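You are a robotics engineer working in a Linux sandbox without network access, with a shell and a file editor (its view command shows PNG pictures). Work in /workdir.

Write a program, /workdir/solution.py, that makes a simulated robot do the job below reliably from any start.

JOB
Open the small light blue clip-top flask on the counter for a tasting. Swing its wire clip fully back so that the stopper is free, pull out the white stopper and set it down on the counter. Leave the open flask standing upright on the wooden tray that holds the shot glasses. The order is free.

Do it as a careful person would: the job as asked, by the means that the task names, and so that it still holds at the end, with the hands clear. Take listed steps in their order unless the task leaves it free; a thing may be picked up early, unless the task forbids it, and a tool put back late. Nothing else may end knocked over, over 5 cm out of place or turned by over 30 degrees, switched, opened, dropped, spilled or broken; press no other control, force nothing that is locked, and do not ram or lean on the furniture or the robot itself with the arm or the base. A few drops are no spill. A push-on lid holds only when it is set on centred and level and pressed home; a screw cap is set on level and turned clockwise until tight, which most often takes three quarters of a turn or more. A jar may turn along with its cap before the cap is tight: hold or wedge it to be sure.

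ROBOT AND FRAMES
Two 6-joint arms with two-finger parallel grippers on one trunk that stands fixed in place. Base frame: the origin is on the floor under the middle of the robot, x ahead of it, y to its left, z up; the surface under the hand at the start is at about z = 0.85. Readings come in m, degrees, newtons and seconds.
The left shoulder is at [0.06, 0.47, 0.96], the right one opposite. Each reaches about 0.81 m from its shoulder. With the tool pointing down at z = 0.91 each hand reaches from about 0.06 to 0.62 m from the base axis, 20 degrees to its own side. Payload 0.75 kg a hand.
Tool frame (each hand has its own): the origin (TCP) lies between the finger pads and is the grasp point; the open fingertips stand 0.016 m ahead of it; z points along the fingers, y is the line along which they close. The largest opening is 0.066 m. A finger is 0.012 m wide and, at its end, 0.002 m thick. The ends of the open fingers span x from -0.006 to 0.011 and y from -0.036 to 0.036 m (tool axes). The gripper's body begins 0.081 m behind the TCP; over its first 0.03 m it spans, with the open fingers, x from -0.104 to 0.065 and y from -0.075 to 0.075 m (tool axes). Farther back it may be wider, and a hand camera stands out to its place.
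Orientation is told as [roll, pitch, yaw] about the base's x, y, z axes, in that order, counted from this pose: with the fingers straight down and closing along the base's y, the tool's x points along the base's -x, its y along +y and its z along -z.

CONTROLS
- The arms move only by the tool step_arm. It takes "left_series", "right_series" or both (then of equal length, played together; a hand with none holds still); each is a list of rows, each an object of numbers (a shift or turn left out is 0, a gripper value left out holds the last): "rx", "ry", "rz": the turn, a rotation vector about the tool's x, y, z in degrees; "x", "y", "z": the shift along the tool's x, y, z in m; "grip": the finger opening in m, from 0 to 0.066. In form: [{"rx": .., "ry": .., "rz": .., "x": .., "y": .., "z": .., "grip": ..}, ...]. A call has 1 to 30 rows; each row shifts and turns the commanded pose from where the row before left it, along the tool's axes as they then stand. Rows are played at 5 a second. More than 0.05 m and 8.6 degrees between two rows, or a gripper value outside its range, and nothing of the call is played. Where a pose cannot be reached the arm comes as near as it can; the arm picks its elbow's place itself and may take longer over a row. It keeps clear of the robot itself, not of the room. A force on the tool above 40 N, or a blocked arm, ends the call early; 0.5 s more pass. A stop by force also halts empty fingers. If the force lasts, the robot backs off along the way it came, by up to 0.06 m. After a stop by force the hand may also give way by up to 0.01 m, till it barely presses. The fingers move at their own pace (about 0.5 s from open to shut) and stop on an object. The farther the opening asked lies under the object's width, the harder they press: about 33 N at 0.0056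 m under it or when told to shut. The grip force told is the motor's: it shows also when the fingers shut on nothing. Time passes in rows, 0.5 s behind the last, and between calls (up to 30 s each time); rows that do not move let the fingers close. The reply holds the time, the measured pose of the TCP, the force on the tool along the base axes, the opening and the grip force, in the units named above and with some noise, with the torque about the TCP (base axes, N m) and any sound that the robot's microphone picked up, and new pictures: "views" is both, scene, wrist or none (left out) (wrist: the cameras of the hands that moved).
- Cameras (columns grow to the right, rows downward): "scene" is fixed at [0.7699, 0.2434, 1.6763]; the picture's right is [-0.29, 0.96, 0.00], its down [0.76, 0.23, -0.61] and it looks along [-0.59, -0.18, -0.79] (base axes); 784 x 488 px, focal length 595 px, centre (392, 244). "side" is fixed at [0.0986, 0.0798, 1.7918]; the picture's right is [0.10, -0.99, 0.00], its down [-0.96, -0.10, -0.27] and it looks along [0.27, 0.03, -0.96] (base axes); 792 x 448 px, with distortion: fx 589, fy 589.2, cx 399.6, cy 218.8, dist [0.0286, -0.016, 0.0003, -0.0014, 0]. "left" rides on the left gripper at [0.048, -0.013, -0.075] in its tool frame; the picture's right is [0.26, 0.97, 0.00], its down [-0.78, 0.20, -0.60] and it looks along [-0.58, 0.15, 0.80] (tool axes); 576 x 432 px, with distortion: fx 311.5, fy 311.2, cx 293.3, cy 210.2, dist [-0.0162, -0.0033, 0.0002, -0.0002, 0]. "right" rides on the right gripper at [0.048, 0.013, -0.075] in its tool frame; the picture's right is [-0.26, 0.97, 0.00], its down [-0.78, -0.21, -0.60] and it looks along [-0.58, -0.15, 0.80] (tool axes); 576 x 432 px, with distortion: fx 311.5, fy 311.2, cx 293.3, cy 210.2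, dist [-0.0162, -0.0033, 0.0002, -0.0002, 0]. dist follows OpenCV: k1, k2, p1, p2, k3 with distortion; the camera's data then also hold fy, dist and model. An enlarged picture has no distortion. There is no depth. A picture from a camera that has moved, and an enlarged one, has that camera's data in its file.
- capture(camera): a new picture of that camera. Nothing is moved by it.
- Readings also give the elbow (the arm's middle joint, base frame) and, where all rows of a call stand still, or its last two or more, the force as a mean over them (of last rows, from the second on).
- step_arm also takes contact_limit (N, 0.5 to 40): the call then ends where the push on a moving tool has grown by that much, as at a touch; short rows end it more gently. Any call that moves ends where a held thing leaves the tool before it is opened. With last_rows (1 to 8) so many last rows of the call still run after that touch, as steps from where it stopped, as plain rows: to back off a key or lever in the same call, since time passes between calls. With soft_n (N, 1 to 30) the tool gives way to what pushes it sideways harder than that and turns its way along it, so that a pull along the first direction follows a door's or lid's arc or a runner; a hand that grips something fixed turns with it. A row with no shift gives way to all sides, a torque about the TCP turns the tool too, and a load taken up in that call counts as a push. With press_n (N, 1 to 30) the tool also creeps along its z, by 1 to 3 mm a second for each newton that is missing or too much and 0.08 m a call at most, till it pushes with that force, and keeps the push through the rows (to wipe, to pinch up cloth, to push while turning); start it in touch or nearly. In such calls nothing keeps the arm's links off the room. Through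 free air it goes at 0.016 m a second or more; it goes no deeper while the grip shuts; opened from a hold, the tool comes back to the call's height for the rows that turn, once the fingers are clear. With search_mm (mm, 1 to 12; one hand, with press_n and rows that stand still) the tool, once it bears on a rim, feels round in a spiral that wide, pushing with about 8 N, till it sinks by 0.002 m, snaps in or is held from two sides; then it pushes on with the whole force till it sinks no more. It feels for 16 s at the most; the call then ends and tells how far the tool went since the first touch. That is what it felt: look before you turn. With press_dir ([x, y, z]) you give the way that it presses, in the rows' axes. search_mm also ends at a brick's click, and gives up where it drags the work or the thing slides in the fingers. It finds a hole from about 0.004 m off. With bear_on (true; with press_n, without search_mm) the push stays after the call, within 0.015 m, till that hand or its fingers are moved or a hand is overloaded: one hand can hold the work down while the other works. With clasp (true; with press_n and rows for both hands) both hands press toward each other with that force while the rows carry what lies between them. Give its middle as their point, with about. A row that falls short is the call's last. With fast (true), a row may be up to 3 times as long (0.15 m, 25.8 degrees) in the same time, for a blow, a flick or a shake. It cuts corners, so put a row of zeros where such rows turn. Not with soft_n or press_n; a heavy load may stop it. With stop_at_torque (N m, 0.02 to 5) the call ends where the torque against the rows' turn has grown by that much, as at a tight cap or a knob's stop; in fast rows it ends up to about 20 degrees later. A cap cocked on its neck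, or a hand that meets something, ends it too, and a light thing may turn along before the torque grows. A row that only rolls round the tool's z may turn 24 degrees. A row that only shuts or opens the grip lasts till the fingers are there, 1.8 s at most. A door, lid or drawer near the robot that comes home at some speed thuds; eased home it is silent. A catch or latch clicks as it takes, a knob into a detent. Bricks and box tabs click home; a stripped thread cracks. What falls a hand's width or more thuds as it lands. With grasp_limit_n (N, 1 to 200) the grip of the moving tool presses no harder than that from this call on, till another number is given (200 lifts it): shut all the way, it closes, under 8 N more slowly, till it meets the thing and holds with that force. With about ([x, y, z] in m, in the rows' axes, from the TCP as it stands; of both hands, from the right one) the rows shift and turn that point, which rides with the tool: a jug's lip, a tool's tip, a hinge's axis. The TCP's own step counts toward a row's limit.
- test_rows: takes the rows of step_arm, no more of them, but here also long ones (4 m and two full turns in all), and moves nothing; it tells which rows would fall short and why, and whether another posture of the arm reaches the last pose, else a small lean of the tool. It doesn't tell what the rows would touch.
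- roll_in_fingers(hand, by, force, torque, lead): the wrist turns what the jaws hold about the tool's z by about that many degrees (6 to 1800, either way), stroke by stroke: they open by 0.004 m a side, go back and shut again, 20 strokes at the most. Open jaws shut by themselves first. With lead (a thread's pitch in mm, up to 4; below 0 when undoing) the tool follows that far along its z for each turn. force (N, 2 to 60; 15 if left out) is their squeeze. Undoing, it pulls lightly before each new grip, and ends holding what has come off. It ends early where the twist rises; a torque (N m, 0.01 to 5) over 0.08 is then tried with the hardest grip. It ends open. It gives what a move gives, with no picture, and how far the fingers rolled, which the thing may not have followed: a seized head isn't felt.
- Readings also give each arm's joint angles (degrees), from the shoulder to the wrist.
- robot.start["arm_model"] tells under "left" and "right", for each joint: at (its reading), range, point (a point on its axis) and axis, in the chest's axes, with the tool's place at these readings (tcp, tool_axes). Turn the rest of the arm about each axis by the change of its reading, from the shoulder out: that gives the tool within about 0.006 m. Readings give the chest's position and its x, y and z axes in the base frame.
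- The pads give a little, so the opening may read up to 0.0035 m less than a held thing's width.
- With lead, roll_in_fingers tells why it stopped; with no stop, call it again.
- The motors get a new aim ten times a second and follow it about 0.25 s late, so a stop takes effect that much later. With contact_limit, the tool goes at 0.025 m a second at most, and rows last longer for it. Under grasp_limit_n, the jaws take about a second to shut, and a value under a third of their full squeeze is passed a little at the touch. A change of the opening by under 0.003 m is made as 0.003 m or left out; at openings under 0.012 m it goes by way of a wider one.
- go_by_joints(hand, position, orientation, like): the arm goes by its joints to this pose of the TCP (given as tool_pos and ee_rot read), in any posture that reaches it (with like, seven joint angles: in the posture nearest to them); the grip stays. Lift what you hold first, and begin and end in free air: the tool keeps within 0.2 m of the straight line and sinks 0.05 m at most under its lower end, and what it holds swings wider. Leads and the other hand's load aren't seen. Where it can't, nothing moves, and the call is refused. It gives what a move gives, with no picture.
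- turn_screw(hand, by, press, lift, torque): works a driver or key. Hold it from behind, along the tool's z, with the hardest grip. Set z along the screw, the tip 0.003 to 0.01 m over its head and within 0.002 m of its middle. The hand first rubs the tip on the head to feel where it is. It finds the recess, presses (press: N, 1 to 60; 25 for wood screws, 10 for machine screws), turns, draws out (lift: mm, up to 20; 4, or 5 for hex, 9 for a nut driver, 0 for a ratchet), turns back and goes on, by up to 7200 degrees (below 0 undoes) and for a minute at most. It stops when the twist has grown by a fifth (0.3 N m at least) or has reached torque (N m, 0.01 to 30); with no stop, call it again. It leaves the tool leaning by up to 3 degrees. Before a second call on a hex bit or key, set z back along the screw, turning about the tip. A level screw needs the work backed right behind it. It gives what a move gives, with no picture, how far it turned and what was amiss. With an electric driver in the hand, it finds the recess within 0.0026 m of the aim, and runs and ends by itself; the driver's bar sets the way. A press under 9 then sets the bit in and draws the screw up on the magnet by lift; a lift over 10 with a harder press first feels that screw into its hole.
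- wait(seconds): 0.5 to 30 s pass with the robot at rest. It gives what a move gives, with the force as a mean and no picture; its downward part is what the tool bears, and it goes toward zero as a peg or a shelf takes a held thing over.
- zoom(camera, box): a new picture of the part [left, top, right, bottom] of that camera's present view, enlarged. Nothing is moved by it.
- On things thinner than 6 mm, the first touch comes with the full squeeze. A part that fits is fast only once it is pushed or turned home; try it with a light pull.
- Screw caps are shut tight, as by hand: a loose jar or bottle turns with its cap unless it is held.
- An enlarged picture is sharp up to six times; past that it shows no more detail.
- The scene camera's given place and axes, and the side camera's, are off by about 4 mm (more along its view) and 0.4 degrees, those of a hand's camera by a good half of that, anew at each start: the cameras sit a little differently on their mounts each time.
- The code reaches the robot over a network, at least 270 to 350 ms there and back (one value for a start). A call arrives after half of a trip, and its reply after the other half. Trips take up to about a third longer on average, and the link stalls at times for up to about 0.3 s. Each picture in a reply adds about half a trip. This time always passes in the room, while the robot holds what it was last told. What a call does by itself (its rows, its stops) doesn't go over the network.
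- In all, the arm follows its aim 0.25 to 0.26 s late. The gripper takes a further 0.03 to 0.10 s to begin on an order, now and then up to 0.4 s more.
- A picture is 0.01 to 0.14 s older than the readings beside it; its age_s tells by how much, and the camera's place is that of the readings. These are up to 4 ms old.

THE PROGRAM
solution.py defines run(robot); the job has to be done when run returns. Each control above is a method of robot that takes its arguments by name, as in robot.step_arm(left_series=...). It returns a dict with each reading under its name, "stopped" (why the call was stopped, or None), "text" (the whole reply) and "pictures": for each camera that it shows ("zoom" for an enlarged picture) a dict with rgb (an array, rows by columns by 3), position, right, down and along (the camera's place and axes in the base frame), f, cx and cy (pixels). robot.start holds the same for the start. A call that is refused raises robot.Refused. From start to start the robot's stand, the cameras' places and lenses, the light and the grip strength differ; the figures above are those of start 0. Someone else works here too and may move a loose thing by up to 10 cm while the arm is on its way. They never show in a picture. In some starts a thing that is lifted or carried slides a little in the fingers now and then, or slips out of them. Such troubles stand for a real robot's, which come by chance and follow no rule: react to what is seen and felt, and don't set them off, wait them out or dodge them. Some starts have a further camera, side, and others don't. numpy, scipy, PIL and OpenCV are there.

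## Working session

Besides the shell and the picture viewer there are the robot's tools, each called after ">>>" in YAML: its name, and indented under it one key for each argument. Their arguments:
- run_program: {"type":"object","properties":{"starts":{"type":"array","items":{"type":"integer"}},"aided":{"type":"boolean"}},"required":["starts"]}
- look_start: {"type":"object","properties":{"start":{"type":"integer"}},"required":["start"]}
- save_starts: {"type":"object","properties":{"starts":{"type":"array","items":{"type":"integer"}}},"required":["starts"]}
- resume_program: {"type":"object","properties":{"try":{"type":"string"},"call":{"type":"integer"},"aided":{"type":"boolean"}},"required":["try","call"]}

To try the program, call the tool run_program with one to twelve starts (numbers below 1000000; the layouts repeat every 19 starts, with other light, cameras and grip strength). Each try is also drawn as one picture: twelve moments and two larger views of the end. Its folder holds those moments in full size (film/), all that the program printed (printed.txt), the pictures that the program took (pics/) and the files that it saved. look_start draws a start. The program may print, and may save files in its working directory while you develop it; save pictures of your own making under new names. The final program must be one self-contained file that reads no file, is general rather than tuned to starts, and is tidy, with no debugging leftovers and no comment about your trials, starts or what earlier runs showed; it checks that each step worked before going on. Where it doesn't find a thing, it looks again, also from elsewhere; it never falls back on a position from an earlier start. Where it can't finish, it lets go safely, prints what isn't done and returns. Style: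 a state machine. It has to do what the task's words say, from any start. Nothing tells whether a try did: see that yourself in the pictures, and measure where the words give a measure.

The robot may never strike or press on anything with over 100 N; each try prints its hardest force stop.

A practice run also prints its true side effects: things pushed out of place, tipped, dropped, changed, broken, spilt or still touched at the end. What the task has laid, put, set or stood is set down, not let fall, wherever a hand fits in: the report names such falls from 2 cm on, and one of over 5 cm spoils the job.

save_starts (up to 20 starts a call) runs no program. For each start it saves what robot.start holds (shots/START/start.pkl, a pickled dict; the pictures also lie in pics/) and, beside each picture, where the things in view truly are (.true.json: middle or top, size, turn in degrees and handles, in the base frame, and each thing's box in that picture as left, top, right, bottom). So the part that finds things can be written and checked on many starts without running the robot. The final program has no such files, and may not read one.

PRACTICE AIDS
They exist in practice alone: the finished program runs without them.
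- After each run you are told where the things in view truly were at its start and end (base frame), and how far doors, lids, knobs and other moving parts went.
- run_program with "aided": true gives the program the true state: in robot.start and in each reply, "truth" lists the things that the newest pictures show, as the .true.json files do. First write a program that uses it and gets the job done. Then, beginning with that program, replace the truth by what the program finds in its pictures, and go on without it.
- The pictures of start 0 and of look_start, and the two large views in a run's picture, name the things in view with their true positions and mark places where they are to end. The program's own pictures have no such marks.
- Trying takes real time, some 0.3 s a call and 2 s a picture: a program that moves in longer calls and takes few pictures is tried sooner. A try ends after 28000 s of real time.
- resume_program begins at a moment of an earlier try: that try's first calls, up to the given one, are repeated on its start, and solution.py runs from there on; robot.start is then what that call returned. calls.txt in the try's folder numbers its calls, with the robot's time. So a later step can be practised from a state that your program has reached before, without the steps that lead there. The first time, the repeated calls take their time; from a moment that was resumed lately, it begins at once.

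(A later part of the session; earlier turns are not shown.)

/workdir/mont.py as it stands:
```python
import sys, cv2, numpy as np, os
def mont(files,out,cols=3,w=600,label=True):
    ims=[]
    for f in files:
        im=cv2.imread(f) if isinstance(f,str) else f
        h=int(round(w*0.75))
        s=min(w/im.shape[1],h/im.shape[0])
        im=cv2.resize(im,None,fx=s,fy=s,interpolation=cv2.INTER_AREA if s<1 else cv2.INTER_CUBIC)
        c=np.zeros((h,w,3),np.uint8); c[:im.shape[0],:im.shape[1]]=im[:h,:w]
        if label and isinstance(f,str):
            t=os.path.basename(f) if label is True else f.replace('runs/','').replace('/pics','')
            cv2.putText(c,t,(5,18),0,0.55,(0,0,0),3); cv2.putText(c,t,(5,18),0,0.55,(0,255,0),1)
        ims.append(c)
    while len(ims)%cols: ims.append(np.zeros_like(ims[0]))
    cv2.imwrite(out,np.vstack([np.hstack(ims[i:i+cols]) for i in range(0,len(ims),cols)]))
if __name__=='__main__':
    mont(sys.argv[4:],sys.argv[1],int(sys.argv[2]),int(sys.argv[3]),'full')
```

```bash
cd /workdir && for s in 0 1 2 4; do echo "=== $s"; cut -c1-220 runs/017_start$s/log.txt | grep -v "^    dq" | head -62; done
```

```text
=== 0
1 t6 L27 [383 14 966] F[1 -0 5] w65.9 g0.1 | f[386 -60 920] y-90 t0 c0.0 s[390 -60 991] 
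   look far dtop [-19.1  -3.1  -9.3] drot [ 2.9 -1.9 -0.6] [0.76 0.46 0.34] clip -0 top in tool [-52.  -22.3  56.9]
4 t10 L5 [368 -33 957] F[-9 12 2] w65.9 g0.0 | f[386 -60 920] y-90 t0 c0.0 s[390 -60 991] 
   look near dtop [ 2.  -1.1  3. ] drot [-1.2 -0.8  1.6] [0.76 0.59 0.37] clip -0 top in tool [-42.6   1.6  11.7]
7 t14 L6 [376 -79 960] F[-9 14 3] w65.9 g0.1 | f[386 -60 920] y-90 t0 c0.0 s[390 -60 991] 
   look in dtop [ 2.9 -1.4  1.1] drot [ 0.7  0.2 -0.3] [0.78 0.34 0.4 ] clip -0 top in tool [-18.8   2.7 -26.2]
10 t16 L2 [379 -82 960] F[-11 13 2] w65.9 g0.1 | f[386 -60 920] y-90 t0 c0.0 s[390 -60 991] 
   look in dtop [ 0.1  0.5 -0.1] drot [ 0.5  0.1 -0.2] [0.78 0.35 0.4 ] clip -0 top in tool [-16.1   0.3 -29.3]
13 t19 L2 [379 -79 955] F[10 -16 -4] w65.9 g0.1 | f[386 -60 920] y-90 t0 c0.0 s[390 -60 991] 
14 t20 L2 [380 -80 958] F[6 -8 -6] w65.9 g0.0 | f[386 -60 920] y-90 t0 c0.0 s[390 -60 991] 
15 t22 L2 [380 -79 961] F[2 -1 -8] w65.9 g0.2 | f[386 -60 920] y-90 t0 c0.0 s[390 -60 991] 
   look in dtop [ 0.2  0.1 -0.3] drot [0.3 0.1 0. ] [0.77 0.35 0.39] clip -0 top in tool [-16.8  -0.6 -27. ]
[ 52.3504  31.2011   0.      82.9609  68.872   26.321  -85.2136]
18 t28 L2 [378 -81 964] F[3 -4 -2] w14.7 g8.4 | f[384 -60 920] y-90 t2 c0.0 s[386 -60 992] 
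19 t30 L2 [378 -81 964] F[3 -7 -1] w14.1 g30.9 | f[384 -60 920] y-90 t2 c0.0 s[386 -60 992] 
20 t31 L2 [379 -82 965] F[1 -1 5] w14.1 g30.8 | f[385 -60 920] y-90 t2 c0.0 s[386 -61 992] 
21 t33 R2 [266 -117 1107] F[-1 -4 -4] w30.1 g0.1 | f[385 -60 920] y-90 t2 c0.0 s[387 -60 992] 
22 t38 R24 [379 -148 1009] F[3 -0 8] w30.1 g0.0 | f[385 -60 920] y-90 t1 c0.0 s[387 -60 992] 
[ 29.5398   4.9352   0.     105.2389  48.378   55.2395 -84.2661]
   look far dtop [ 3.6  3.  12.4] drot [2.5 3.2 0.5] [0.54 0.73 0.41] clip 0 top in tool [-63.2 -11.9  65.5]
25 t42 R5 [383 -95 1039] F[-14 -9 -5] w30.1 g0.1 | f[385 -60 920] y-90 t1 c0.0 s[387 -60 992] 
   look near dtop [-3.4 -0.8 -2.4] drot [ 0.3 -0.   0.2] [0.31 0.6  0.45] clip 0 top in tool [-0.2 -6.9 50.8]
28 t45 R3 [378 -81 1028] F[4 0 6] w30.1 g0.2 | f[385 -60 920] y-90 t1 c0.0 s[387 -60 992] 
29 t46 R2 [378 -82 1026] F[2 2 7] w30.1 g0.0 | f[385 -60 920] y-90 t1 c0.0 s[387 -60 992] 
   look in dtop [ 1.9  1.  -1.5] drot [ 0.3 -0.2 -0.2] [0.31 0.4  0.49] clip 0 top in tool [ -0.4 -12.2  33.7]
32 t49 R4 [384 -78 1022] F[-11 -12 1] w30.1 g0.3 | f[386 -60 920] y-89 t1 c0.0 s[388 -60 992] 
33 t51 R2 [383 -79 1021] F[18 7 4] w30.4 g0.7 | f[385 -60 920] y-90 t1 c0.0 s[387 -60 992] 
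35 t53 L4 [379 -81 964] F[-0 -5 -0] w14.1 g30.0 R4 [383 -78 1021] F[16 6 3] w30.7 g1.5 | f[385 -60 920] y-90 t2 c0.0 s[387 -60 992] 
36 t54 L3 [379 -81 964] F[-4 -4 1] w14.1 g30.6 R3 [382 -78 1021] F[18 6 4] w31.0 g3.5 | f[386 -60 920] y-90 t2 c0.0 s[387 -60 992] 
37 t56 L3 [380 -81 964] F[-6 -5 1] w14.1 g30.7 R3 [382 -78 1021] F[16 3 2] w31.4 g4.8 | f[386 -60 920] y-90 t2 c0.0 s[387 -60 992] 
38 t57 L3 [380 -81 964] F[-9 -3 0] w14.1 g30.5 R3 [382 -78 1021] F[17 0 3] w31.7 g6.0 | f[386 -60 920] y-89 t2 c0.0 s[388 -59 992] 
39 t59 L3 [380 -81 964] F[-16 1 0] w14.1 g30.3 R3 [382 -78 1022] F[16 0 2] w32.0 g6.9 | f[386 -60 920] y-89 t2 c0.0 s[387 -59 992] 
40 t60 L3 [380 -80 964] F[-8 -9 1] w14.1 g30.9 R3 [382 -78 1022] F[21 -0 2] w32.3 g8.5 | f[388 -60 920] y-90 t3 c0.0 s[388 -59 992] 
41 t62 L3 [380 -80 964] F[-15 -6 1] w14.1 g30.0 R3 [381 -78 1022] F[22 -2 3] w32.6 g8.9 | f[388 -60 920] y-90 t3 c0.0 s[388 -59 992] 
42 t63 L3 [381 -80 964] F[-20 -1 -0] w14.1 g30.5 R3 [381 -78 1022] F[28 -2 6] w33.0 g9.3 | f[388 -60 920] y-90 t3 c0.0 s[388 -59 992] 
43 t65 L3 [381 -80 964] F[-27 3 1] w14.1 g30.8 R3 [381 -78 1022] F[24 -5 2] w33.3 g9.9 | f[388 -60 920] y-90 t3 c0.0 s[388 -59 992] 
44 t66 L3 [381 -80 964] F[-31 6 1] w14.1 g30.4 R3 [381 -79 1022] F[32 -2 5] w33.6 g10.6 | f[388 -60 920] y-89 t3 c0.0 s[388 -59 992] 
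45 t68 L3 [381 -80 965] F[-22 -4 2] w14.1 g30.6 R3 [380 -79 1022] F[25 -9 1] w34.2 g13.3 | f[390 -60 920] y-90 t5 c0.0 s[388 -59 992] 
47 t72 L11 [381 -80 965] F[-0 0 -1] w14.1 g31.0 R11 [382 -79 1022] F[6 2 -2] w30.4 g0.2 | f[390 -60 920] y-90 t5 c0.0 s[387 -59 992] 
48 t73 R3 [395 -97 1037] F[-1 1 -10] w30.4 g0.1 | f[390 -60 920] y-90 t5 c0.0 s[388 -58 992] 
49 t74 L2 [381 -81 965] F[5 -6 4] w14.1 g30.7 | f[390 -61 920] y-90 t5 c0.0 s[387 -59 992] 
50 t76 L3 [381 -80 965] F[-2 -0 2] w14.1 g30.4 | f[390 -60 920] y-90 t5 c0.0 s[388 -58 992] 
51 t77 L2 [381 -81 966] F[6 -9 -3] w22.1 g0.0 | f[393 -63 920] y-89 t3 c0.0 s[393 -63 992] 
52 t78 L2 [381 -81 966] F[6 -7 -3] w60.2 g0.1 | f[398 -63 920] y-89 t2 c0.0 s[404 -63 992] 
   look free dtop [ 6.9  0.  -1.8] drot [-1.1  2.6  3. ] [0.77 0.54 0.15] clip 20 top in tool [-11.2   7.5 -24.6]
55 t82 L5 [386 -55 944] F[11 -15 -7] w60.2 g0.2 | f[396 -63 920] y-89 t0 c0.0 s[399 -63 991] 
   look low dtop [-2.4 -4.6 -0.4] drot [ 0.7 -0.7  0.1] [0.73 0.54 0.1 ] clip 21 top in tool [-45.1  -1.7  -9.7]
58 t85 L2 [383 -60 947] F[-8 12 3] w60.2 g0.0 | f[396 -63 920] y-89 t0 c0.0 s[399 -63 991] 
59 t86 L2 [383 -59 943] F[2 1 3] w60.2 g0.1 | f[396 -63 920] y-89 t0 c0.0 s[399 -63 991] 
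   look low dtop [-0.2 -0.4  0.6] drot [-0.3 -0.2 -0.4] [0.75 0.54 0.08] clip 21 top in tool [-44.3   1.6 -13.3]
62 t91 L2 [383 -59 942] F[-3 5 4] w26.2 g7.5 | f[394 -63 920] y-89 t1 c0.0 s[396 -63 992] 
63 t93 L2 [383 -59 942] F[2 -1 5] w25.9 g32.0 | f[394 -63 920] y-89 t1 c0.0 s[396 -64 992] 
   look held dtop [-3.1  1.2 -1. ] drot [ 1.2 -0.9  2.6] [0.74 0.64 0.1 ] clip 23 top in tool [-44.2  -1.2 -15.1]
   look swing dtop [ 7.  -9.9  2.9] drot [-2.8  1.  -0.6] [0.67 0.66 0.15] clip 18 top in tool [ 2.6 -1.5 43.5]
69 t98 R3 [380 -94 1032] F[16 9 3] w30.4 g0.1 | f[394 -63 920] y-89 t1 c0.0 s[396 -64 992] 
70 t100 R4 [379 -85 1022] F[-10 -10 -1] w30.4 g0.0 | f[394 -63 920] y-89 t1 c0.0 s[396 -64 992] 
   a 5 lag [ 0.2 -0.4 -1. ]
71 t101 R2 [374 -84 1021] F[16 9 1] w30.4 g0.0 | f[394 -63 920] y-89 t1 c0.0 s[396 -64 992] 
   a 13 lag [-0.6  0.6 -0.7]
72 t102 R2 [369 -82 1021] F[15 10 2] w30.4 g0.1 | f[394 -63 920] y-89 t1 c0.0 s[396 -64 992] 
   a 21 lag [-1.4  0.5  0.4]
73 t103 R2 [366 -80 1018] F[16 10 2] w30.4 g0.1 | f[394 -63 920] y-89 t1 c0.0 s[396 -64 992] 
=== 1
1 t6 L27 [483 64 965] F[4 -2 4] w66.0 g0.0 | f[486 -10 920] y-90 t0 c0.0 s[490 -10 991] 
   look far dtop [-0.3 -3.4  2.9] drot [-1.2 -1.6 -2.1] [0.75 0.52 0.33] clip -0 top in tool [-65.   -4.3  53.3]
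4 t10 L5 [486 15 968] F[-14 11 1] w66.0 g0.0 | f[486 -10 920] y-90 t0 c0.0 s[490 -10 991] 
   look near dtop [ 1.  -1.5 -0.4] drot [ 0.1 -0.2 -0.2] [0.74 0.5  0.33] clip 0 top in tool [-39.6   1.9  13.8]
7 t14 L6 [494 -32 967] F[-16 13 1] w66.0 g0.1 | f[486 -10 920] y-90 t0 c0.0 s[490 -10 991] 
8 t15 L2 [492 -32 964] F[20 -15 -4] w66.0 g0.0 | f[486 -10 920] y-90 t0 c0.0 s[490 -10 991] 
9 t16 L2 [493 -31 969] F[-1 0 -8] w66.0 g0.1 | f[486 -10 920] y-90 t0 c0.0 s[490 -10 991] 
   look in dtop [ 1.1 -0.1 -0.6] drot [0.4 0.  1.4] [0.79 0.28 0.37] clip 0 top in tool [-17.4   1.2 -27.2]
TROUBLE lost
=== 2
1 t6 L27 [433 14 964] F[1 -0 5] w66.0 g0.1 | f[436 -60 920] y-90 t0 c0.0 s[440 -60 991] 
   look far dtop [-5.1 -0.1 -0.5] drot [ 0.3 -2.1 -1.2] [0.76 0.54 0.38] clip -0 top in tool [-60.7  -8.5  50.9]
4 t10 L4 [431 -32 966] F[-13 12 2] w66.0 g0.0 | f[436 -60 920] y-90 t0 c0.0 s[440 -60 991] 
   look near dtop [ 1.4 -1.  -0.2] drot [ 0.2 -0.2  0.2] [0.75 0.51 0.34] clip -0 top in tool [-38.1   2.6  13.3]
7 t14 L6 [440 -78 966] F[-13 15 1] w66.0 g0.1 | f[436 -60 920] y-90 t0 c0.0 s[440 -60 991] 
8 t15 L2 [440 -77 964] F[13 -15 -3] w66.0 g0.0 | f[436 -60 920] y-90 t0 c0.0 s[440 -60 991] 
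   look in dtop [ 2.   0.5 -1.1] drot [-0.1 -0.   0.7] [0.77 0.37 0.4 ] clip -0 top in tool [-17.    1.2 -27.9]
[ 46.3392  38.2123   0.      71.3331  68.2486  33.5954 -85.5675]
11 t22 L2 [440 -76 963] F[10 -9 -0] w16.1 g8.3 | f[435 -60 920] y-90 t1 c0.0 s[437 -60 992] 
12 t23 L2 [440 -76 963] F[10 -10 0] w15.6 g26.1 | f[435 -60 920] y-90 t1 c0.0 s[437 -60 992] 
13 t24 L2 [441 -76 963] F[8 -6 8] w15.6 g27.0 | f[435 -60 920] y-90 t1 c0.0 s[437 -60 992] 
14 t26 R2 [313 -165 1107] F[1 4 2] w30.0 g0.1 | f[435 -60 920] y-90 t1 c0.0 s[437 -60 992] 
15 t31 R24 [430 -148 1009] F[3 1 6] w30.0 g0.0 | f[435 -60 920] y-90 t1 c0.0 s[437 -60 992] 
[ 26.0289  12.9026   0.      94.2272  47.2355  59.7434 -84.236 ]
   look far dtop [ 7.7 -1.6 12. ] drot [ 2.6 -0.5 -2.1] [0.49 0.73 0.39] clip -0 top in tool [-59.3 -16.2  63.1]
18 t35 R5 [434 -99 1038] F[-13 -9 -4] w30.0 g0.2 | f[435 -60 920] y-90 t1 c0.0 s[437 -60 992] 
   look near dtop [-3.9  1.9 -1.8] drot [ 0.9  0.3 -0.4] [0.21 0.64 0.48] clip -0 top in tool [-2.6 -6.2 51.3]
21 t38 R3 [431 -83 1027] F[4 2 7] w30.0 g0.0 | f[435 -60 920] y-90 t1 c0.0 s[437 -60 992] 
22 t40 R2 [431 -84 1025] F[-14 -7 -4] w30.0 g0.1 | f[435 -60 920] y-90 t1 c0.0 s[437 -60 992] 
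   look in dtop [ 0.7  3.9 -2.5] drot [ 0.6 -1.3  0.4] [0.22 0.63 0.53] clip -1 top in tool [ -2.6 -10.2  36.8]
25 t42 R2 [431 -82 1021] F[-14 -10 -3] w30.0 g0.0 | f[435 -60 920] y-90 t1 c0.0 s[437 -60 992] 
26 t44 R2 [432 -79 1025] F[-3 -3 0] w30.0 g0.0 | f[435 -60 920] y-90 t1 c0.0 s[437 -60 992] 
27 t45 R2 [431 -81 1022] F[3 3 7] w30.0 g0.0 | f[435 -60 920] y-90 t1 c0.0 s[437 -60 992] 
   look in dtop [ 0.8  1.5 -0.6] drot [ 1.1 -0.6  0. ] [0.28 0.5  0.54] clip -2 top in tool [ -2.5 -10.9  33.9]
30 t49 R4 [437 -76 1022] F[-9 -13 6] w30.0 g0.5 | f[438 -58 920] y-87 t2 c-0.0 s[443 -55 992] 
31 t50 R2 [436 -77 1021] F[18 4 6] w30.4 g1.0 | f[437 -58 920] y-87 t2 c-0.0 s[441 -56 992] 
33 t52 L4 [444 -73 964] F[-2 -3 2] w15.4 g25.7 R4 [434 -76 1022] F[4 -2 1] w31.0 g2.4 | f[437 -58 920] y-87 t1 c0.0 s[441 -56 992] 
34 t54 L3 [444 -73 964] F[0 -6 4] w15.4 g25.8 R3 [434 -76 1022] F[12 1 2] w31.1 g3.2 | f[437 -58 920] y-87 t1 c-0.0 s[441 -56 992] 
35 t55 L3 [444 -73 964] F[2 -7 3] w15.4 g25.8 R3 [434 -76 1022] F[13 -1 3] w31.6 g4.1 | f[437 -58 920] y-87 t2 c0.0 s[440 -56 992] 
36 t57 L3 [444 -73 964] F[-13 3 2] w15.4 g26.0 R3 [434 -76 1021] F[20 2 7] w31.7 g4.5 | f[437 -58 920] y-87 t2 c0.0 s[440 -56 992] 
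37 t58 L3 [444 -73 964] F[-11 -1 3] w15.4 g25.5 R3 [433 -76 1021] F[16 -3 4] w32.3 g6.6 | f[437 -58 920] y-86 t2 c0.0 s[440 -55 992] 
38 t60 L3 [443 -73 964] F[-10 -3 4] w15.4 g25.9 R3 [432 -75 1021] F[13 -5 3] w33.0 g8.0 | f[437 -58 920] y-86 t2 c0.0 s[440 -55 992] 
39 t61 L3 [443 -73 964] F[-12 -2 3] w15.2 g25.8 R3 [432 -75 1022] F[31 2 8] w33.0 g8.4 | f[437 -58 920] y-86 t2 c0.0 s[440 -55 992] 
40 t63 L3 [443 -73 963] F[-17 -0 2] w15.2 g25.8 R3 [431 -75 1022] F[26 -1 6] w33.4 g8.7 | f[437 -58 920] y-85 t2 c0.0 s[439 -55 992] 
41 t64 L3 [444 -73 964] F[-23 5 2] w15.2 g25.6 R3 [429 -74 1023] F[32 1 10] w33.4 g8.9 | f[440 -58 921] y-85 t6 c0.0 s[438 -54 992] 
42 t66 L3 [444 -73 964] F[-26 4 0] w15.2 g26.0 R3 [429 -74 1023] F[33 -0 10] w33.7 g10.0 | f[440 -58 921] y-85 t6 c0.0 s[438 -54 992] 
43 t67 L3 [446 -72 964] F[-2 2 2] w15.1 g25.6 R3 [429 -74 1023] F[2 2 0] w34.6 g0.0 | f[441 -57 921] y-84 t6 c0.0 s[439 -53 992] stopped in row 3 (right hand): the force on the tool passed its limit at 40 N (the readings
TROUBLE stopped in row 3 (right hand): the force on the tool passed its limit at 40 N (the readings are from after the stop); the commanded pose is now the measured one
=== 4
1 t6 L27 [482 63 965] F[4 -2 6] w65.9 g0.1 | f[486 -10 920] y-90 t0 c0.0 s[490 -10 991] 
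   look far dtop [3.4 7.3 6.1] drot [-1.7  0.6 -0.1] [0.74 0.56 0.34] clip 0 top in tool [-63.    2.   42.1]
4 t10 L4 [489 26 970] F[-16 13 0] w65.9 g0.0 | f[486 -10 920] y-90 t0 c0.0 s[490 -10 991] 
   look near dtop [-0.8 -0.3 -1. ] drot [ 0.2  0.2 -0.6] [0.75 0.52 0.33] clip 0 top in tool [-39.7  -1.6  12.9]
7 t14 L6 [494 -20 971] F[-18 15 1] w65.9 g0.1 | f[486 -10 920] y-90 t0 c0.0 s[490 -10 991] 
   look in dtop [-0.8 -0.6 -1.2] drot [-0.3 -0.1  1. ] [0.78 0.35 0.3 ] clip 0 top in tool [-17.7   0.1 -26.9]
[ 37.3094  38.1988   0.      71.2794  72.073   41.8819 -89.6286]
10 t20 L2 [495 -22 973] F[-2 3 3] w15.0 g6.9 | f[486 -10 920] y-90 t0 c0.0 s[490 -10 991] 
11 t21 L2 [495 -22 973] F[-2 2 2] w14.6 g20.7 | f[486 -10 920] y-90 t0 c0.0 s[490 -10 991] 
12 t23 L2 [496 -22 972] F[7 -3 7] w14.6 g21.0 | f[487 -11 920] y-90 t0 c0.0 s[490 -11 992] 
13 t24 R2 [276 -90 1108] F[3 5 4] w30.0 g0.1 | f[487 -11 920] y-90 t0 c0.0 s[490 -11 992] 
14 t30 R24 [481 -99 1011] F[3 1 7] w30.0 g0.1 | f[487 -11 920] y-90 t0 c0.0 s[490 -11 992] 
[ 28.6599  25.936    0.      73.8522  43.7761  63.068  -76.1852]
   look far dtop [ 6.1  2.3 17.1] drot [ 4.4 -1.2  0.3] [0.55 0.81 0.42] clip -0 top in tool [-64.8 -14.9  63. ]
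17 t34 R5 [486 -47 1042] F[-20 -12 -7] w30.0 g0.0 | f[487 -11 920] y-90 t0 c0.0 s[490 -11 992] 
   look near dtop [-0.9 -1.1 -2.1] drot [-1.   0.4 -0. ] [0.3  0.69 0.45] clip 0 top in tool [ 1.2 -9.2 49.7]
20 t37 R3 [486 -35 1031] F[-15 -12 -2] w30.0 g0.1 | f[487 -11 920] y-90 t0 c0.0 s[490 -11 992] 
   look in dtop [-0.  -1.6 -1. ] drot [-0.8  0.3 -0.3] [0.35 0.64 0.47] clip 0 top in tool [ 2.  -9.1 32.7]
23 t40 R3 [487 -29 1024] F[-17 -14 -2] w30.0 g0.0 | f[487 -11 920] y-89 t0 c0.0 s[491 -11 992] 
24 t41 R2 [486 -30 1023] F[22 11 5] w30.5 g1.3 | f[487 -11 920] y-89 t0 c0.0 s[490 -11 992] 
26 t44 L4 [496 -22 972] F[-9 5 3] w14.6 g20.8 R4 [486 -30 1023] F[6 -2 2] w31.4 g3.0 | f[487 -11 920] y-89 t0 c0.0 s[490 -11 992] 
27 t45 L3 [496 -22 972] F[-14 6 2] w14.6 g20.6 R3 [486 -30 1023] F[20 5 6] w31.4 g3.2 | f[487 -11 920] y-89 t0 c0.0 s[490 -11 991] 
28 t47 L3 [496 -22 973] F[-8 2 2] w14.6 g20.5 R3 [486 -30 1023] F[2 -8 -2] w32.1 g5.6 | f[487 -11 920] y-89 t0 c0.0 s[490 -11 991] 
29 t48 L3 [496 -22 972] F[-14 4 3] w14.6 g20.6 R3 [486 -29 1023] F[20 2 5] w32.3 g5.7 | f[487 -11 920] y-89 t0 c0.0 s[491 -11 991] 
30 t50 L3 [497 -22 973] F[-8 -1 2] w14.4 g20.1 R3 [484 -28 1024] F[5 -9 1] w32.6 g6.1 | f[490 -11 920] y-88 t4 c0.0 s[489 -10 992] 
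31 t52 L3 [497 -22 973] F[-14 3 3] w14.4 g20.1 R3 [483 -28 1024] F[26 2 8] w33.0 g7.1 | f[491 -11 920] y-88 t4 c0.0 s[489 -9 992] 
32 t53 L3 [497 -22 973] F[-22 5 2] w14.4 g20.5 R3 [483 -28 1024] F[23 -3 5] w33.6 g8.4 | f[491 -11 920] y-88 t4 c0.0 s[489 -9 992] 
33 t55 L3 [498 -22 973] F[-6 4 -0] w14.4 g20.2 R3 [481 -27 1024] F[-10 -5 -4] w44.0 g0.1 | f[491 -11 920] y-88 t4 c0.0 s[490 -9 992] stopped in row 3 (right hand): the force on the tool passed its limit at 40 N (the read
TROUBLE stopped in row 3 (right hand): the force on the tool passed its limit at 40 N (the readings are from after the stop); the commanded pose is now the measured one
```

```bash
cd /workdir && ls runs/017_start0 runs/017_start0/pics | head -80; python3 mont.py tmp/m.png 3 600 runs/017_start0/look031.png runs/017_start2/look029.png runs/017_start4/look022.png runs/017_start0/pics/034*.png runs/017_start2/pics/032*.png runs/017_start4/pics/025*.png
```

```text
runs/017_start0:
calls.txt
film
film.png
log.txt
look003.pkl
look003.png
look006.pkl
look006.png
look009.pkl
look009.png
look012.pkl
look012.png
look017.pkl
look017.png
look024.pkl
look024.png
look027.pkl
look027.png
look031.pkl
look031.png
look054.pkl
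look054.png
look057.pkl
look057.png
look061.pkl
look061.png
look065.pkl
look065.png
look068.pkl
look068.png
look090.pkl
look090.png
look094.pkl
look094.png
look097.pkl
look097.png
pics
printed.txt
solution.py

runs/017_start0/pics:
000_left.json
000_left.png
000_right.json
000_right.png
000_scene.json
000_scene.png
000_side.json
000_side.png
003_left.json
003_left.png
004_zoom.json
004_zoom.png
006_left.json
006_left.png
007_zoom.json
007_zoom.png
010_left.json
010_left.png
011_zoom.json
011_zoom.png
014_left.json
014_left.png
015_zoom.json
015_zoom.png
020_left.json
020_left.png
021_zoom.json
021_zoom.png
029_right.json
029_right.png
030_zoom.json
030_zoom.png
032_right.json
032_right.png
033_zoom.json
033_zoom.png
037_right.json
037_right.png[ WARN:0@0.023] global loadsave.cpp:275 findDecoder imread_('runs/017_start0/pics/034*.png'): can't open/read file: check file path/integrity
Traceback (most recent call last):
  File "/workdir/mont.py", line 17, in <module>
    mont(sys.argv[4:],sys.argv[1],int(sys.argv[2]),int(sys.argv[3]),'full')
    ~~~~^^^^^^^^^^^^^^^^^^^^^^^^^^^^^^^^^^^^^^^^^^^^^^^^^^^^^^^^^^^^^^^^^^^
  File "/workdir/mont.py", line 7, in mont
    s=min(w/im.shape[1],h/im.shape[0])
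            ^^^^^^^^
AttributeError: 'NoneType' object has no attribute 'shape'
```

```bash
cd /workdir && ls runs/017_start0/pics/*.png | sed -n 16,24p; ls runs/017_start2/pics/*.png | tail -4;  ls runs/017_start4/pics/*.png | tail -4; python3 mont.py tmp/m.png 3 600 runs/017_start0/pics/037_right.png runs/017_start0/pics/038_zoom.png $(ls runs/017_start0/pics/*.png | sed -n 21p) $(ls runs/017_start2/pics/*.png | tail -3) $(ls runs/017_start4/pics/*.png | tail -3)
```

```text
runs/017_start0/pics/030_zoom.png
runs/017_start0/pics/032_right.png
runs/017_start0/pics/033_zoom.png
runs/017_start0/pics/037_right.png
runs/017_start0/pics/038_zoom.png
runs/017_start0/pics/042_zoom.png
runs/017_start0/pics/057_zoom.png
runs/017_start0/pics/066_left.png
runs/017_start0/pics/067_zoom.png
runs/017_start2/pics/030_zoom.png
runs/017_start2/pics/035_right.png
runs/017_start2/pics/036_zoom.png
runs/017_start2/pics/040_zoom.png
runs/017_start4/pics/023_zoom.png
runs/017_start4/pics/026_right.png
runs/017_start4/pics/027_zoom.png
runs/017_start4/pics/031_zoom.png
```

View /workdir/tmp/m.png

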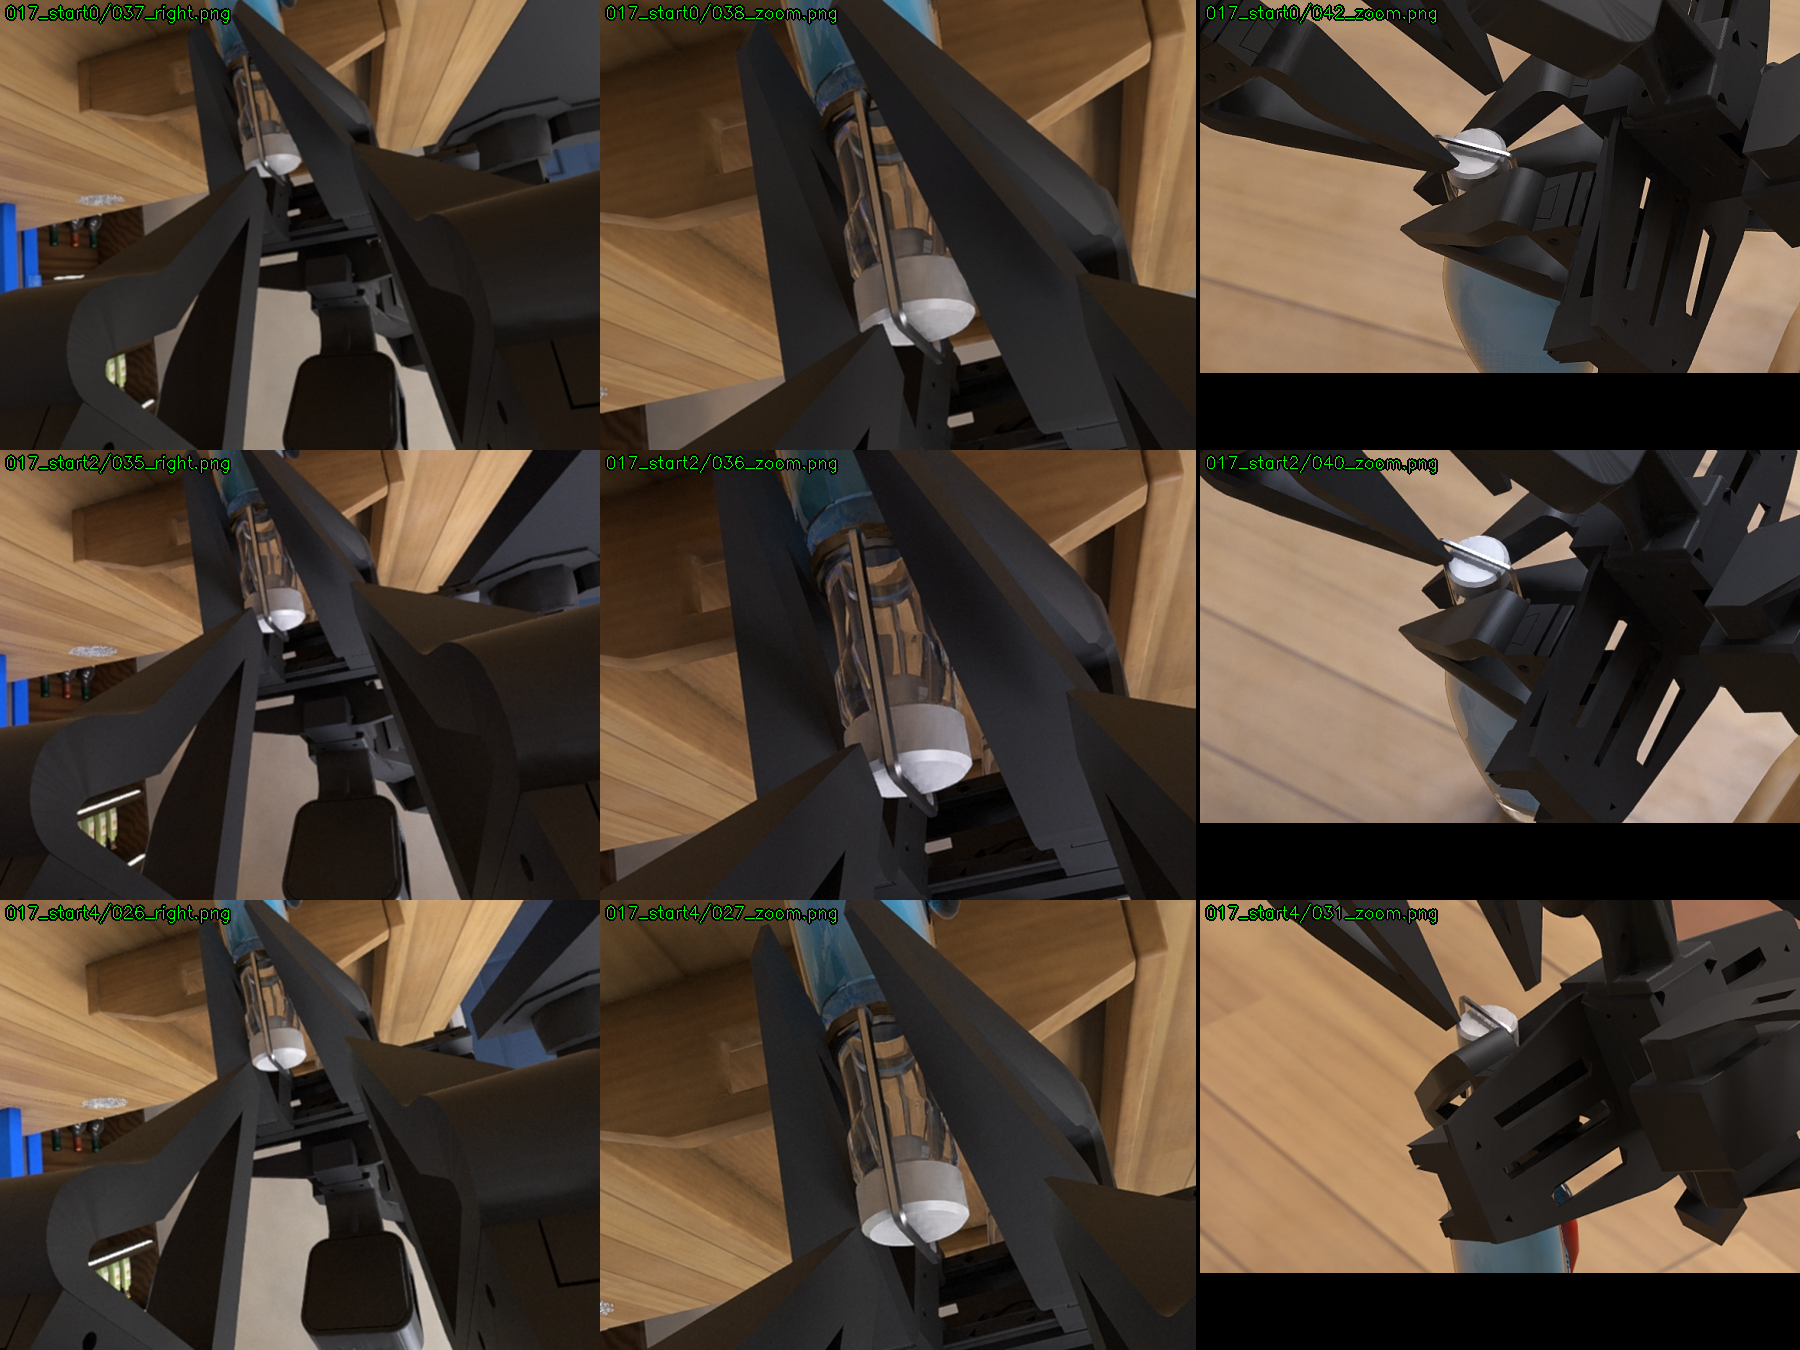

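```bash
cd /workdir && for s in 5 8 7; do echo "=== $s"; cut -c1-170 runs/017_start$s/log.txt | grep -v "^    dq" | grep -E " L[0-9]+ .* R[0-9]+ |TROUBLE" | head -24; done; echo; tail -12 runs/017_start8/log.txt | cut -c1-170
```

```text
=== 5
31 t52 L4 [436 -83 966] F[2 -6 3] w12.9 g33.0 R4 [432 -80 1019] F[1 -6 -3] w31.1 g3.4 | f[435 -61 920] y-89 t1 c0.0 s[438 -61 992] 
32 t53 L3 [438 -82 966] F[-10 5 1] w12.9 g32.8 R3 [431 -80 1020] F[-2 -9 -3] w30.8 g2.6 | f[436 -60 920] y-88 t0 c0.0 s[440 -60 991] 
33 t55 L3 [439 -81 966] F[-13 5 1] w12.9 g32.9 R3 [431 -79 1020] F[11 -3 3] w31.1 g4.3 | f[437 -60 920] y-88 t1 c-0.0 s[441 -59 992] 
34 t56 L3 [439 -81 966] F[-10 0 2] w12.9 g33.3 R3 [431 -79 1020] F[16 -4 4] w31.5 g4.3 | f[437 -60 920] y-88 t1 c-0.0 s[441 -59 992] 
35 t58 L3 [439 -81 966] F[-23 11 2] w12.9 g33.1 R3 [430 -79 1020] F[4 -9 -1] w32.2 g6.7 | f[437 -59 920] y-88 t1 c0.1 s[441 -59 992] 
36 t59 L3 [439 -81 966] F[-9 -4 4] w12.9 g32.4 R3 [429 -78 1020] F[16 -6 4] w32.2 g6.8 | f[438 -59 920] y-88 t1 c0.1 s[441 -58 992] 
37 t60 L3 [439 -81 966] F[-24 7 1] w12.9 g33.0 R3 [429 -78 1020] F[15 -9 1] w32.5 g8.5 | f[438 -59 920] y-88 t1 c0.1 s[441 -58 992] 
38 t62 L3 [439 -81 966] F[-21 2 2] w12.9 g33.4 R3 [429 -78 1020] F[20 -6 4] w32.5 g8.2 | f[438 -59 920] y-88 t1 c0.2 s[441 -58 992] 
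39 t63 L3 [440 -81 966] F[-23 1 2] w12.9 g32.8 R3 [429 -78 1020] F[20 -8 3] w32.9 g9.5 | f[439 -59 920] y-89 t2 c0.2 s[441 -58 992] 
40 t65 L3 [446 -78 966] F[-20 -0 4] w12.9 g33.2 R3 [425 -76 1020] F[22 -8 4] w33.3 g10.6 | f[446 -56 920] y-90 t2 c15.6 s[447 -55 992] 
42 t69 L10 [446 -78 966] F[-3 2 -2] w12.9 g32.7 R10 [427 -78 1022] F[5 2 1] w30.1 g0.5 | f[445 -56 920] y-91 t2 c14.8 s[447 -55 992] 
106 t144 L4 [442 -59 949] F[-2 -1 2] w25.5 g30.3 R4 [454 -72 1015] F[16 9 0] w17.8 g29.1 | f[446 -60 920] y-86 t2 c69.3 s[449 -62 992] 
107 t145 L3 [442 -59 949] F[-5 2 5] w25.5 g30.4 R3 [453 -72 1015] F[5 3 -6] w17.8 g28.9 | f[446 -60 920] y-86 t2 c69.0 s[449 -62 992] 
108 t146 L3 [442 -59 949] F[-3 2 6] w25.5 g29.9 R3 [453 -72 1015] F[-0 0 -13] w17.8 g29.1 | f[446 -60 920] y-86 t2 c69.0 s[449 -62 992] 
109 t148 L4 [442 -60 950] F[-4 2 8] w25.5 g30.4 R4 [454 -73 1016] F[6 4 -14] w17.8 g29.1 | f[447 -61 921] y-86 t2 c69.0 s[449 -62 992] 
110 t150 L3 [442 -60 950] F[1 -3 10] w25.5 g30.5 R3 [454 -73 1016] F[0 1 -17] w17.8 g29.5 | f[447 -61 921] y-86 t2 c69.0 s[449 -62 992] 
111 t151 L4 [442 -60 950] F[2 -3 14] w25.5 g30.0 R4 [454 -73 1016] F[5 1 -19] w17.8 g29.5 | f[447 -60 921] y-86 t2 c69.0 s[450 -62 992] 
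112 t153 L3 [443 -59 949] F[4 -2 14] w25.5 g30.5 R3 [454 -71 1046] F[-0 -0 -8] w17.8 g29.3 | f[447 -60 920] y-86 t1 c68.7 s[450 -59 1023]  heard: pop
114 t156 L10 [444 -58 949] F[-5 4 -0] w25.5 g30.4 R10 [455 -72 1060] F[3 2 5] w17.8 g28.9 | f[448 -59 920] y-85 t1 c67.3 s[451 -60 1037] 
=== 8
43 t61 L4 [450 -73 971] F[-3 -4 -0] w14.0 g24.0 R4 [430 -79 1012] F[19 7 5] w30.8 g2.0 | f[438 -61 920] y-90 t0 c0.0 s[441 -60 992] 
44 t62 L3 [450 -73 971] F[-6 -1 -0] w14.0 g24.0 R3 [430 -78 1012] F[15 3 2] w31.4 g3.0 | f[438 -61 920] y-90 t1 c0.0 s[441 -60 992] 
45 t64 L3 [450 -73 971] F[-14 3 -0] w14.0 g23.3 R3 [430 -78 1012] F[18 4 2] w31.9 g5.1 | f[438 -61 920] y-90 t1 c0.0 s[441 -60 992] 
46 t65 L3 [452 -72 971] F[-13 4 1] w14.0 g23.9 R3 [428 -78 1013] F[22 4 5] w31.9 g4.6 | f[440 -59 920] y-89 t1 c0.2 s[443 -58 992] 
47 t66 L3 [452 -72 971] F[-20 4 0] w14.0 g23.8 R3 [427 -78 1013] F[13 -2 0] w32.8 g7.4 | f[440 -59 920] y-90 t1 c0.3 s[443 -58 992] 
48 t68 L3 [453 -72 971] F[-13 -1 0] w14.0 g23.8 R3 [427 -78 1013] F[20 0 2] w32.8 g7.9 | f[441 -59 920] y-90 t2 c0.3 s[443 -58 992] 
49 t70 L3 [453 -72 971] F[-20 3 0] w14.0 g23.4 R3 [427 -78 1013] F[15 -6 -2] w33.6 g8.1 | f[441 -59 920] y-90 t2 c0.3 s[443 -58 992] 
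50 t71 L3 [454 -72 971] F[-33 10 0] w14.3 g23.8 R3 [426 -77 1014] F[20 -4 1] w33.9 g9.3 | f[443 -59 920] y-90 t4 c0.4 s[443 -57 992] 
51 t73 L3 [463 -66 971] F[-23 6 -1] w14.6 g25.0 R3 [421 -75 1012] F[25 -1 5] w34.2 g10.6 | f[453 -50 920] y-97 t3 c21.1 s[453 -52 992] 
53 t76 L9 [465 -65 972] F[4 -3 -1] w14.3 g23.8 R9 [418 -74 1012] F[2 3 0] w30.2 g0.0 | f[454 -51 922] y-96 t2 c20.4 s[456 -52 994] 
TROUBLE lost
=== 7
30 t47 L4 [495 -25 972] F[-12 7 1] w13.0 g33.3 R4 [482 -25 1012] F[14 4 5] w30.4 g1.9 | f[487 -10 920] y-90 t1 c0.0 s[489 -9 992] 
31 t48 L3 [496 -24 972] F[-11 6 2] w13.0 g33.1 R3 [482 -25 1012] F[18 4 4] w30.8 g1.7 | f[487 -10 920] y-90 t1 c0.0 s[490 -9 992] 
32 t50 L3 [496 -24 972] F[-27 15 2] w13.0 g32.6 R3 [482 -24 1012] F[4 -7 -0] w31.1 g3.8 | f[488 -10 920] y-90 t2 c0.0 s[490 -8 992] 
33 t51 L3 [502 -20 973] F[-26 16 2] w13.0 g32.3 R3 [480 -23 1012] F[12 -5 2] w31.5 g4.7 | f[493 -8 921] y-88 t5 c0.1 s[495 -2 992] 
35 t54 L6 [501 -20 974] F[-19 14 -3] w12.8 g32.9 R6 [480 -23 1012] F[-2 -3 -0] w30.1 g0.5 | f[494 -7 922] y-89 t5 c0.0 s[494 -2 993] 
89 t118 L4 [501 -2 952] F[10 -7 2] w25.6 g31.8 R4 [497 -14 1008] F[-10 -7 -8] w17.8 g30.3 | f[495 -13 920] y-89 t1 c0.0 s[497 -12 992] 
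90 t120 L4 [501 -3 954] F[14 -8 6] w25.6 g32.4 R4 [498 -14 1010] F[-19 -14 -14] w17.8 g30.2 | f[495 -13 922] y-89 t1 c0.0 s[497 -12 994] 
91 t122 L4 [501 -2 954] F[-6 5 6] w25.6 g32.2 R4 [498 -13 1010] F[6 3 -8] w17.8 g30.9 | f[495 -12 922] y-89 t1 c0.0 s[497 -12 994] 
92 t123 L4 [502 -2 955] F[0 -2 8] w25.6 g32.0 R4 [498 -13 1010] F[-4 -3 -14] w17.8 g30.4 | f[495 -12 923] y-89 t1 c0.0 s[498 -12 994] 
93 t125 L3 [501 -1 951] F[5 -2 8] w25.7 g32.2 R3 [498 -12 1013] F[8 5 -13] w17.8 g30.3 | f[495 -10 925] y-89 t1 c0.0 s[498 -10 996] 
94 t126 L3 [501 -1 951] F[-4 4 10] w25.7 g32.1 R3 [498 -12 1013] F[-6 -6 -20] w17.8 g29.8 | f[495 -10 925] y-88 t1 c0.0 s[498 -10 996] 
95 t128 L4 [501 -0 951] F[-1 2 13] w25.7 g32.3 R4 [498 -11 1013] F[-7 -6 -24] w17.8 g30.4 | f[495 -9 925] y-88 t1 c0.0 s[498 -9 996] 
96 t129 L3 [501 0 951] F[-7 6 14] w25.7 g32.6 R3 [498 -11 1013] F[11 6 -19] w17.8 g30.3 | f[495 -9 925] y-88 t1 c0.0 s[498 -9 997] 
97 t131 L3 [502 0 952] F[7 -1 19] w25.7 g32.8 R3 [498 -11 1014] F[9 4 -22] w17.8 g30.2 | f[496 -9 925] y-88 t1 c0.0 s[498 -9 997] 
99 t135 L12 [501 -0 953] F[-2 0 -1] w25.7 g32.6 R12 [496 -11 1014] F[-11 -7 -6] w17.8 g30.2 | f[494 -9 926] y-89 t1 c0.0 s[496 -9 998] 
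TROUBLE stopped in row 8 (right hand): the force on the tool passed its limit at 40 N (the readings are from after the stop); the commanded pose is now the measured one

50 t71 L3 [454 -72 971] F[-33 10 0] w14.3 g23.8 R3 [426 -77 1014] F[20 -4 1] w33.9 g9.3 | f[443 -59 920] y-90 t4 c0.4 s[443 -57 992] 
    dq [-0.3  0.1  0.  -0.2 -0.1 -0.3  0.5] [ 0.4 -0.3  0.   0.2  0.1  0.5 -0.4]
51 t73 L3 [463 -66 971] F[-23 6 -1] w14.6 g25.0 R3 [421 -75 1012] F[25 -1 5] w34.2 g10.6 | f[453 -50 920] y-97 t3 c21.1 s[453 -52 992] 
    dq [-1.1  0.1  0.  -0.2 -0.  -0.7 -2.6] [ 0.9 -0.3  0.   0.3  0.2  0.7 -0.5]
53 t76 L9 [465 -65 972] F[4 -3 -1] w14.3 g23.8 R9 [418 -74 1012] F[2 3 0] w30.2 g0.0 | f[454 -51 922] y-96 t2 c20.4 s[456 -52 994] 
54 t77 R3 [432 -93 1030] F[-1 1 -8] w30.2 g0.0 | f[454 -51 922] y-96 t2 c20.4 s[456 -52 994] 
55 t79 L2 [466 -65 972] F[2 -2 2] w14.3 g23.8 | f[455 -51 921] y-96 t2 c20.4 s[456 -52 993] 
56 t80 L3 [466 -65 973] F[-1 0 -4] w14.3 g24.2 | f[455 -51 922] y-96 t2 c20.3 s[456 -52 993] 
57 t82 L2 [466 -65 973] F[1 -2 -3] w22.1 g0.0 | f[457 -50 920] y-96 t0 c20.4 s[461 -51 991] 
58 t83 L2 [466 -65 973] F[0 -2 -3] w60.2 g0.2 | f[457 -50 920] y-96 t0 c20.4 s[461 -51 991] 
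   look free dtop [ 5.2  1.6 -2. ] drot [ 0.7  2.6 -8.1] [0.8  0.25 0.61] clip 20 top in tool [-17.5   5.  -25.9]
TROUBLE lost
```

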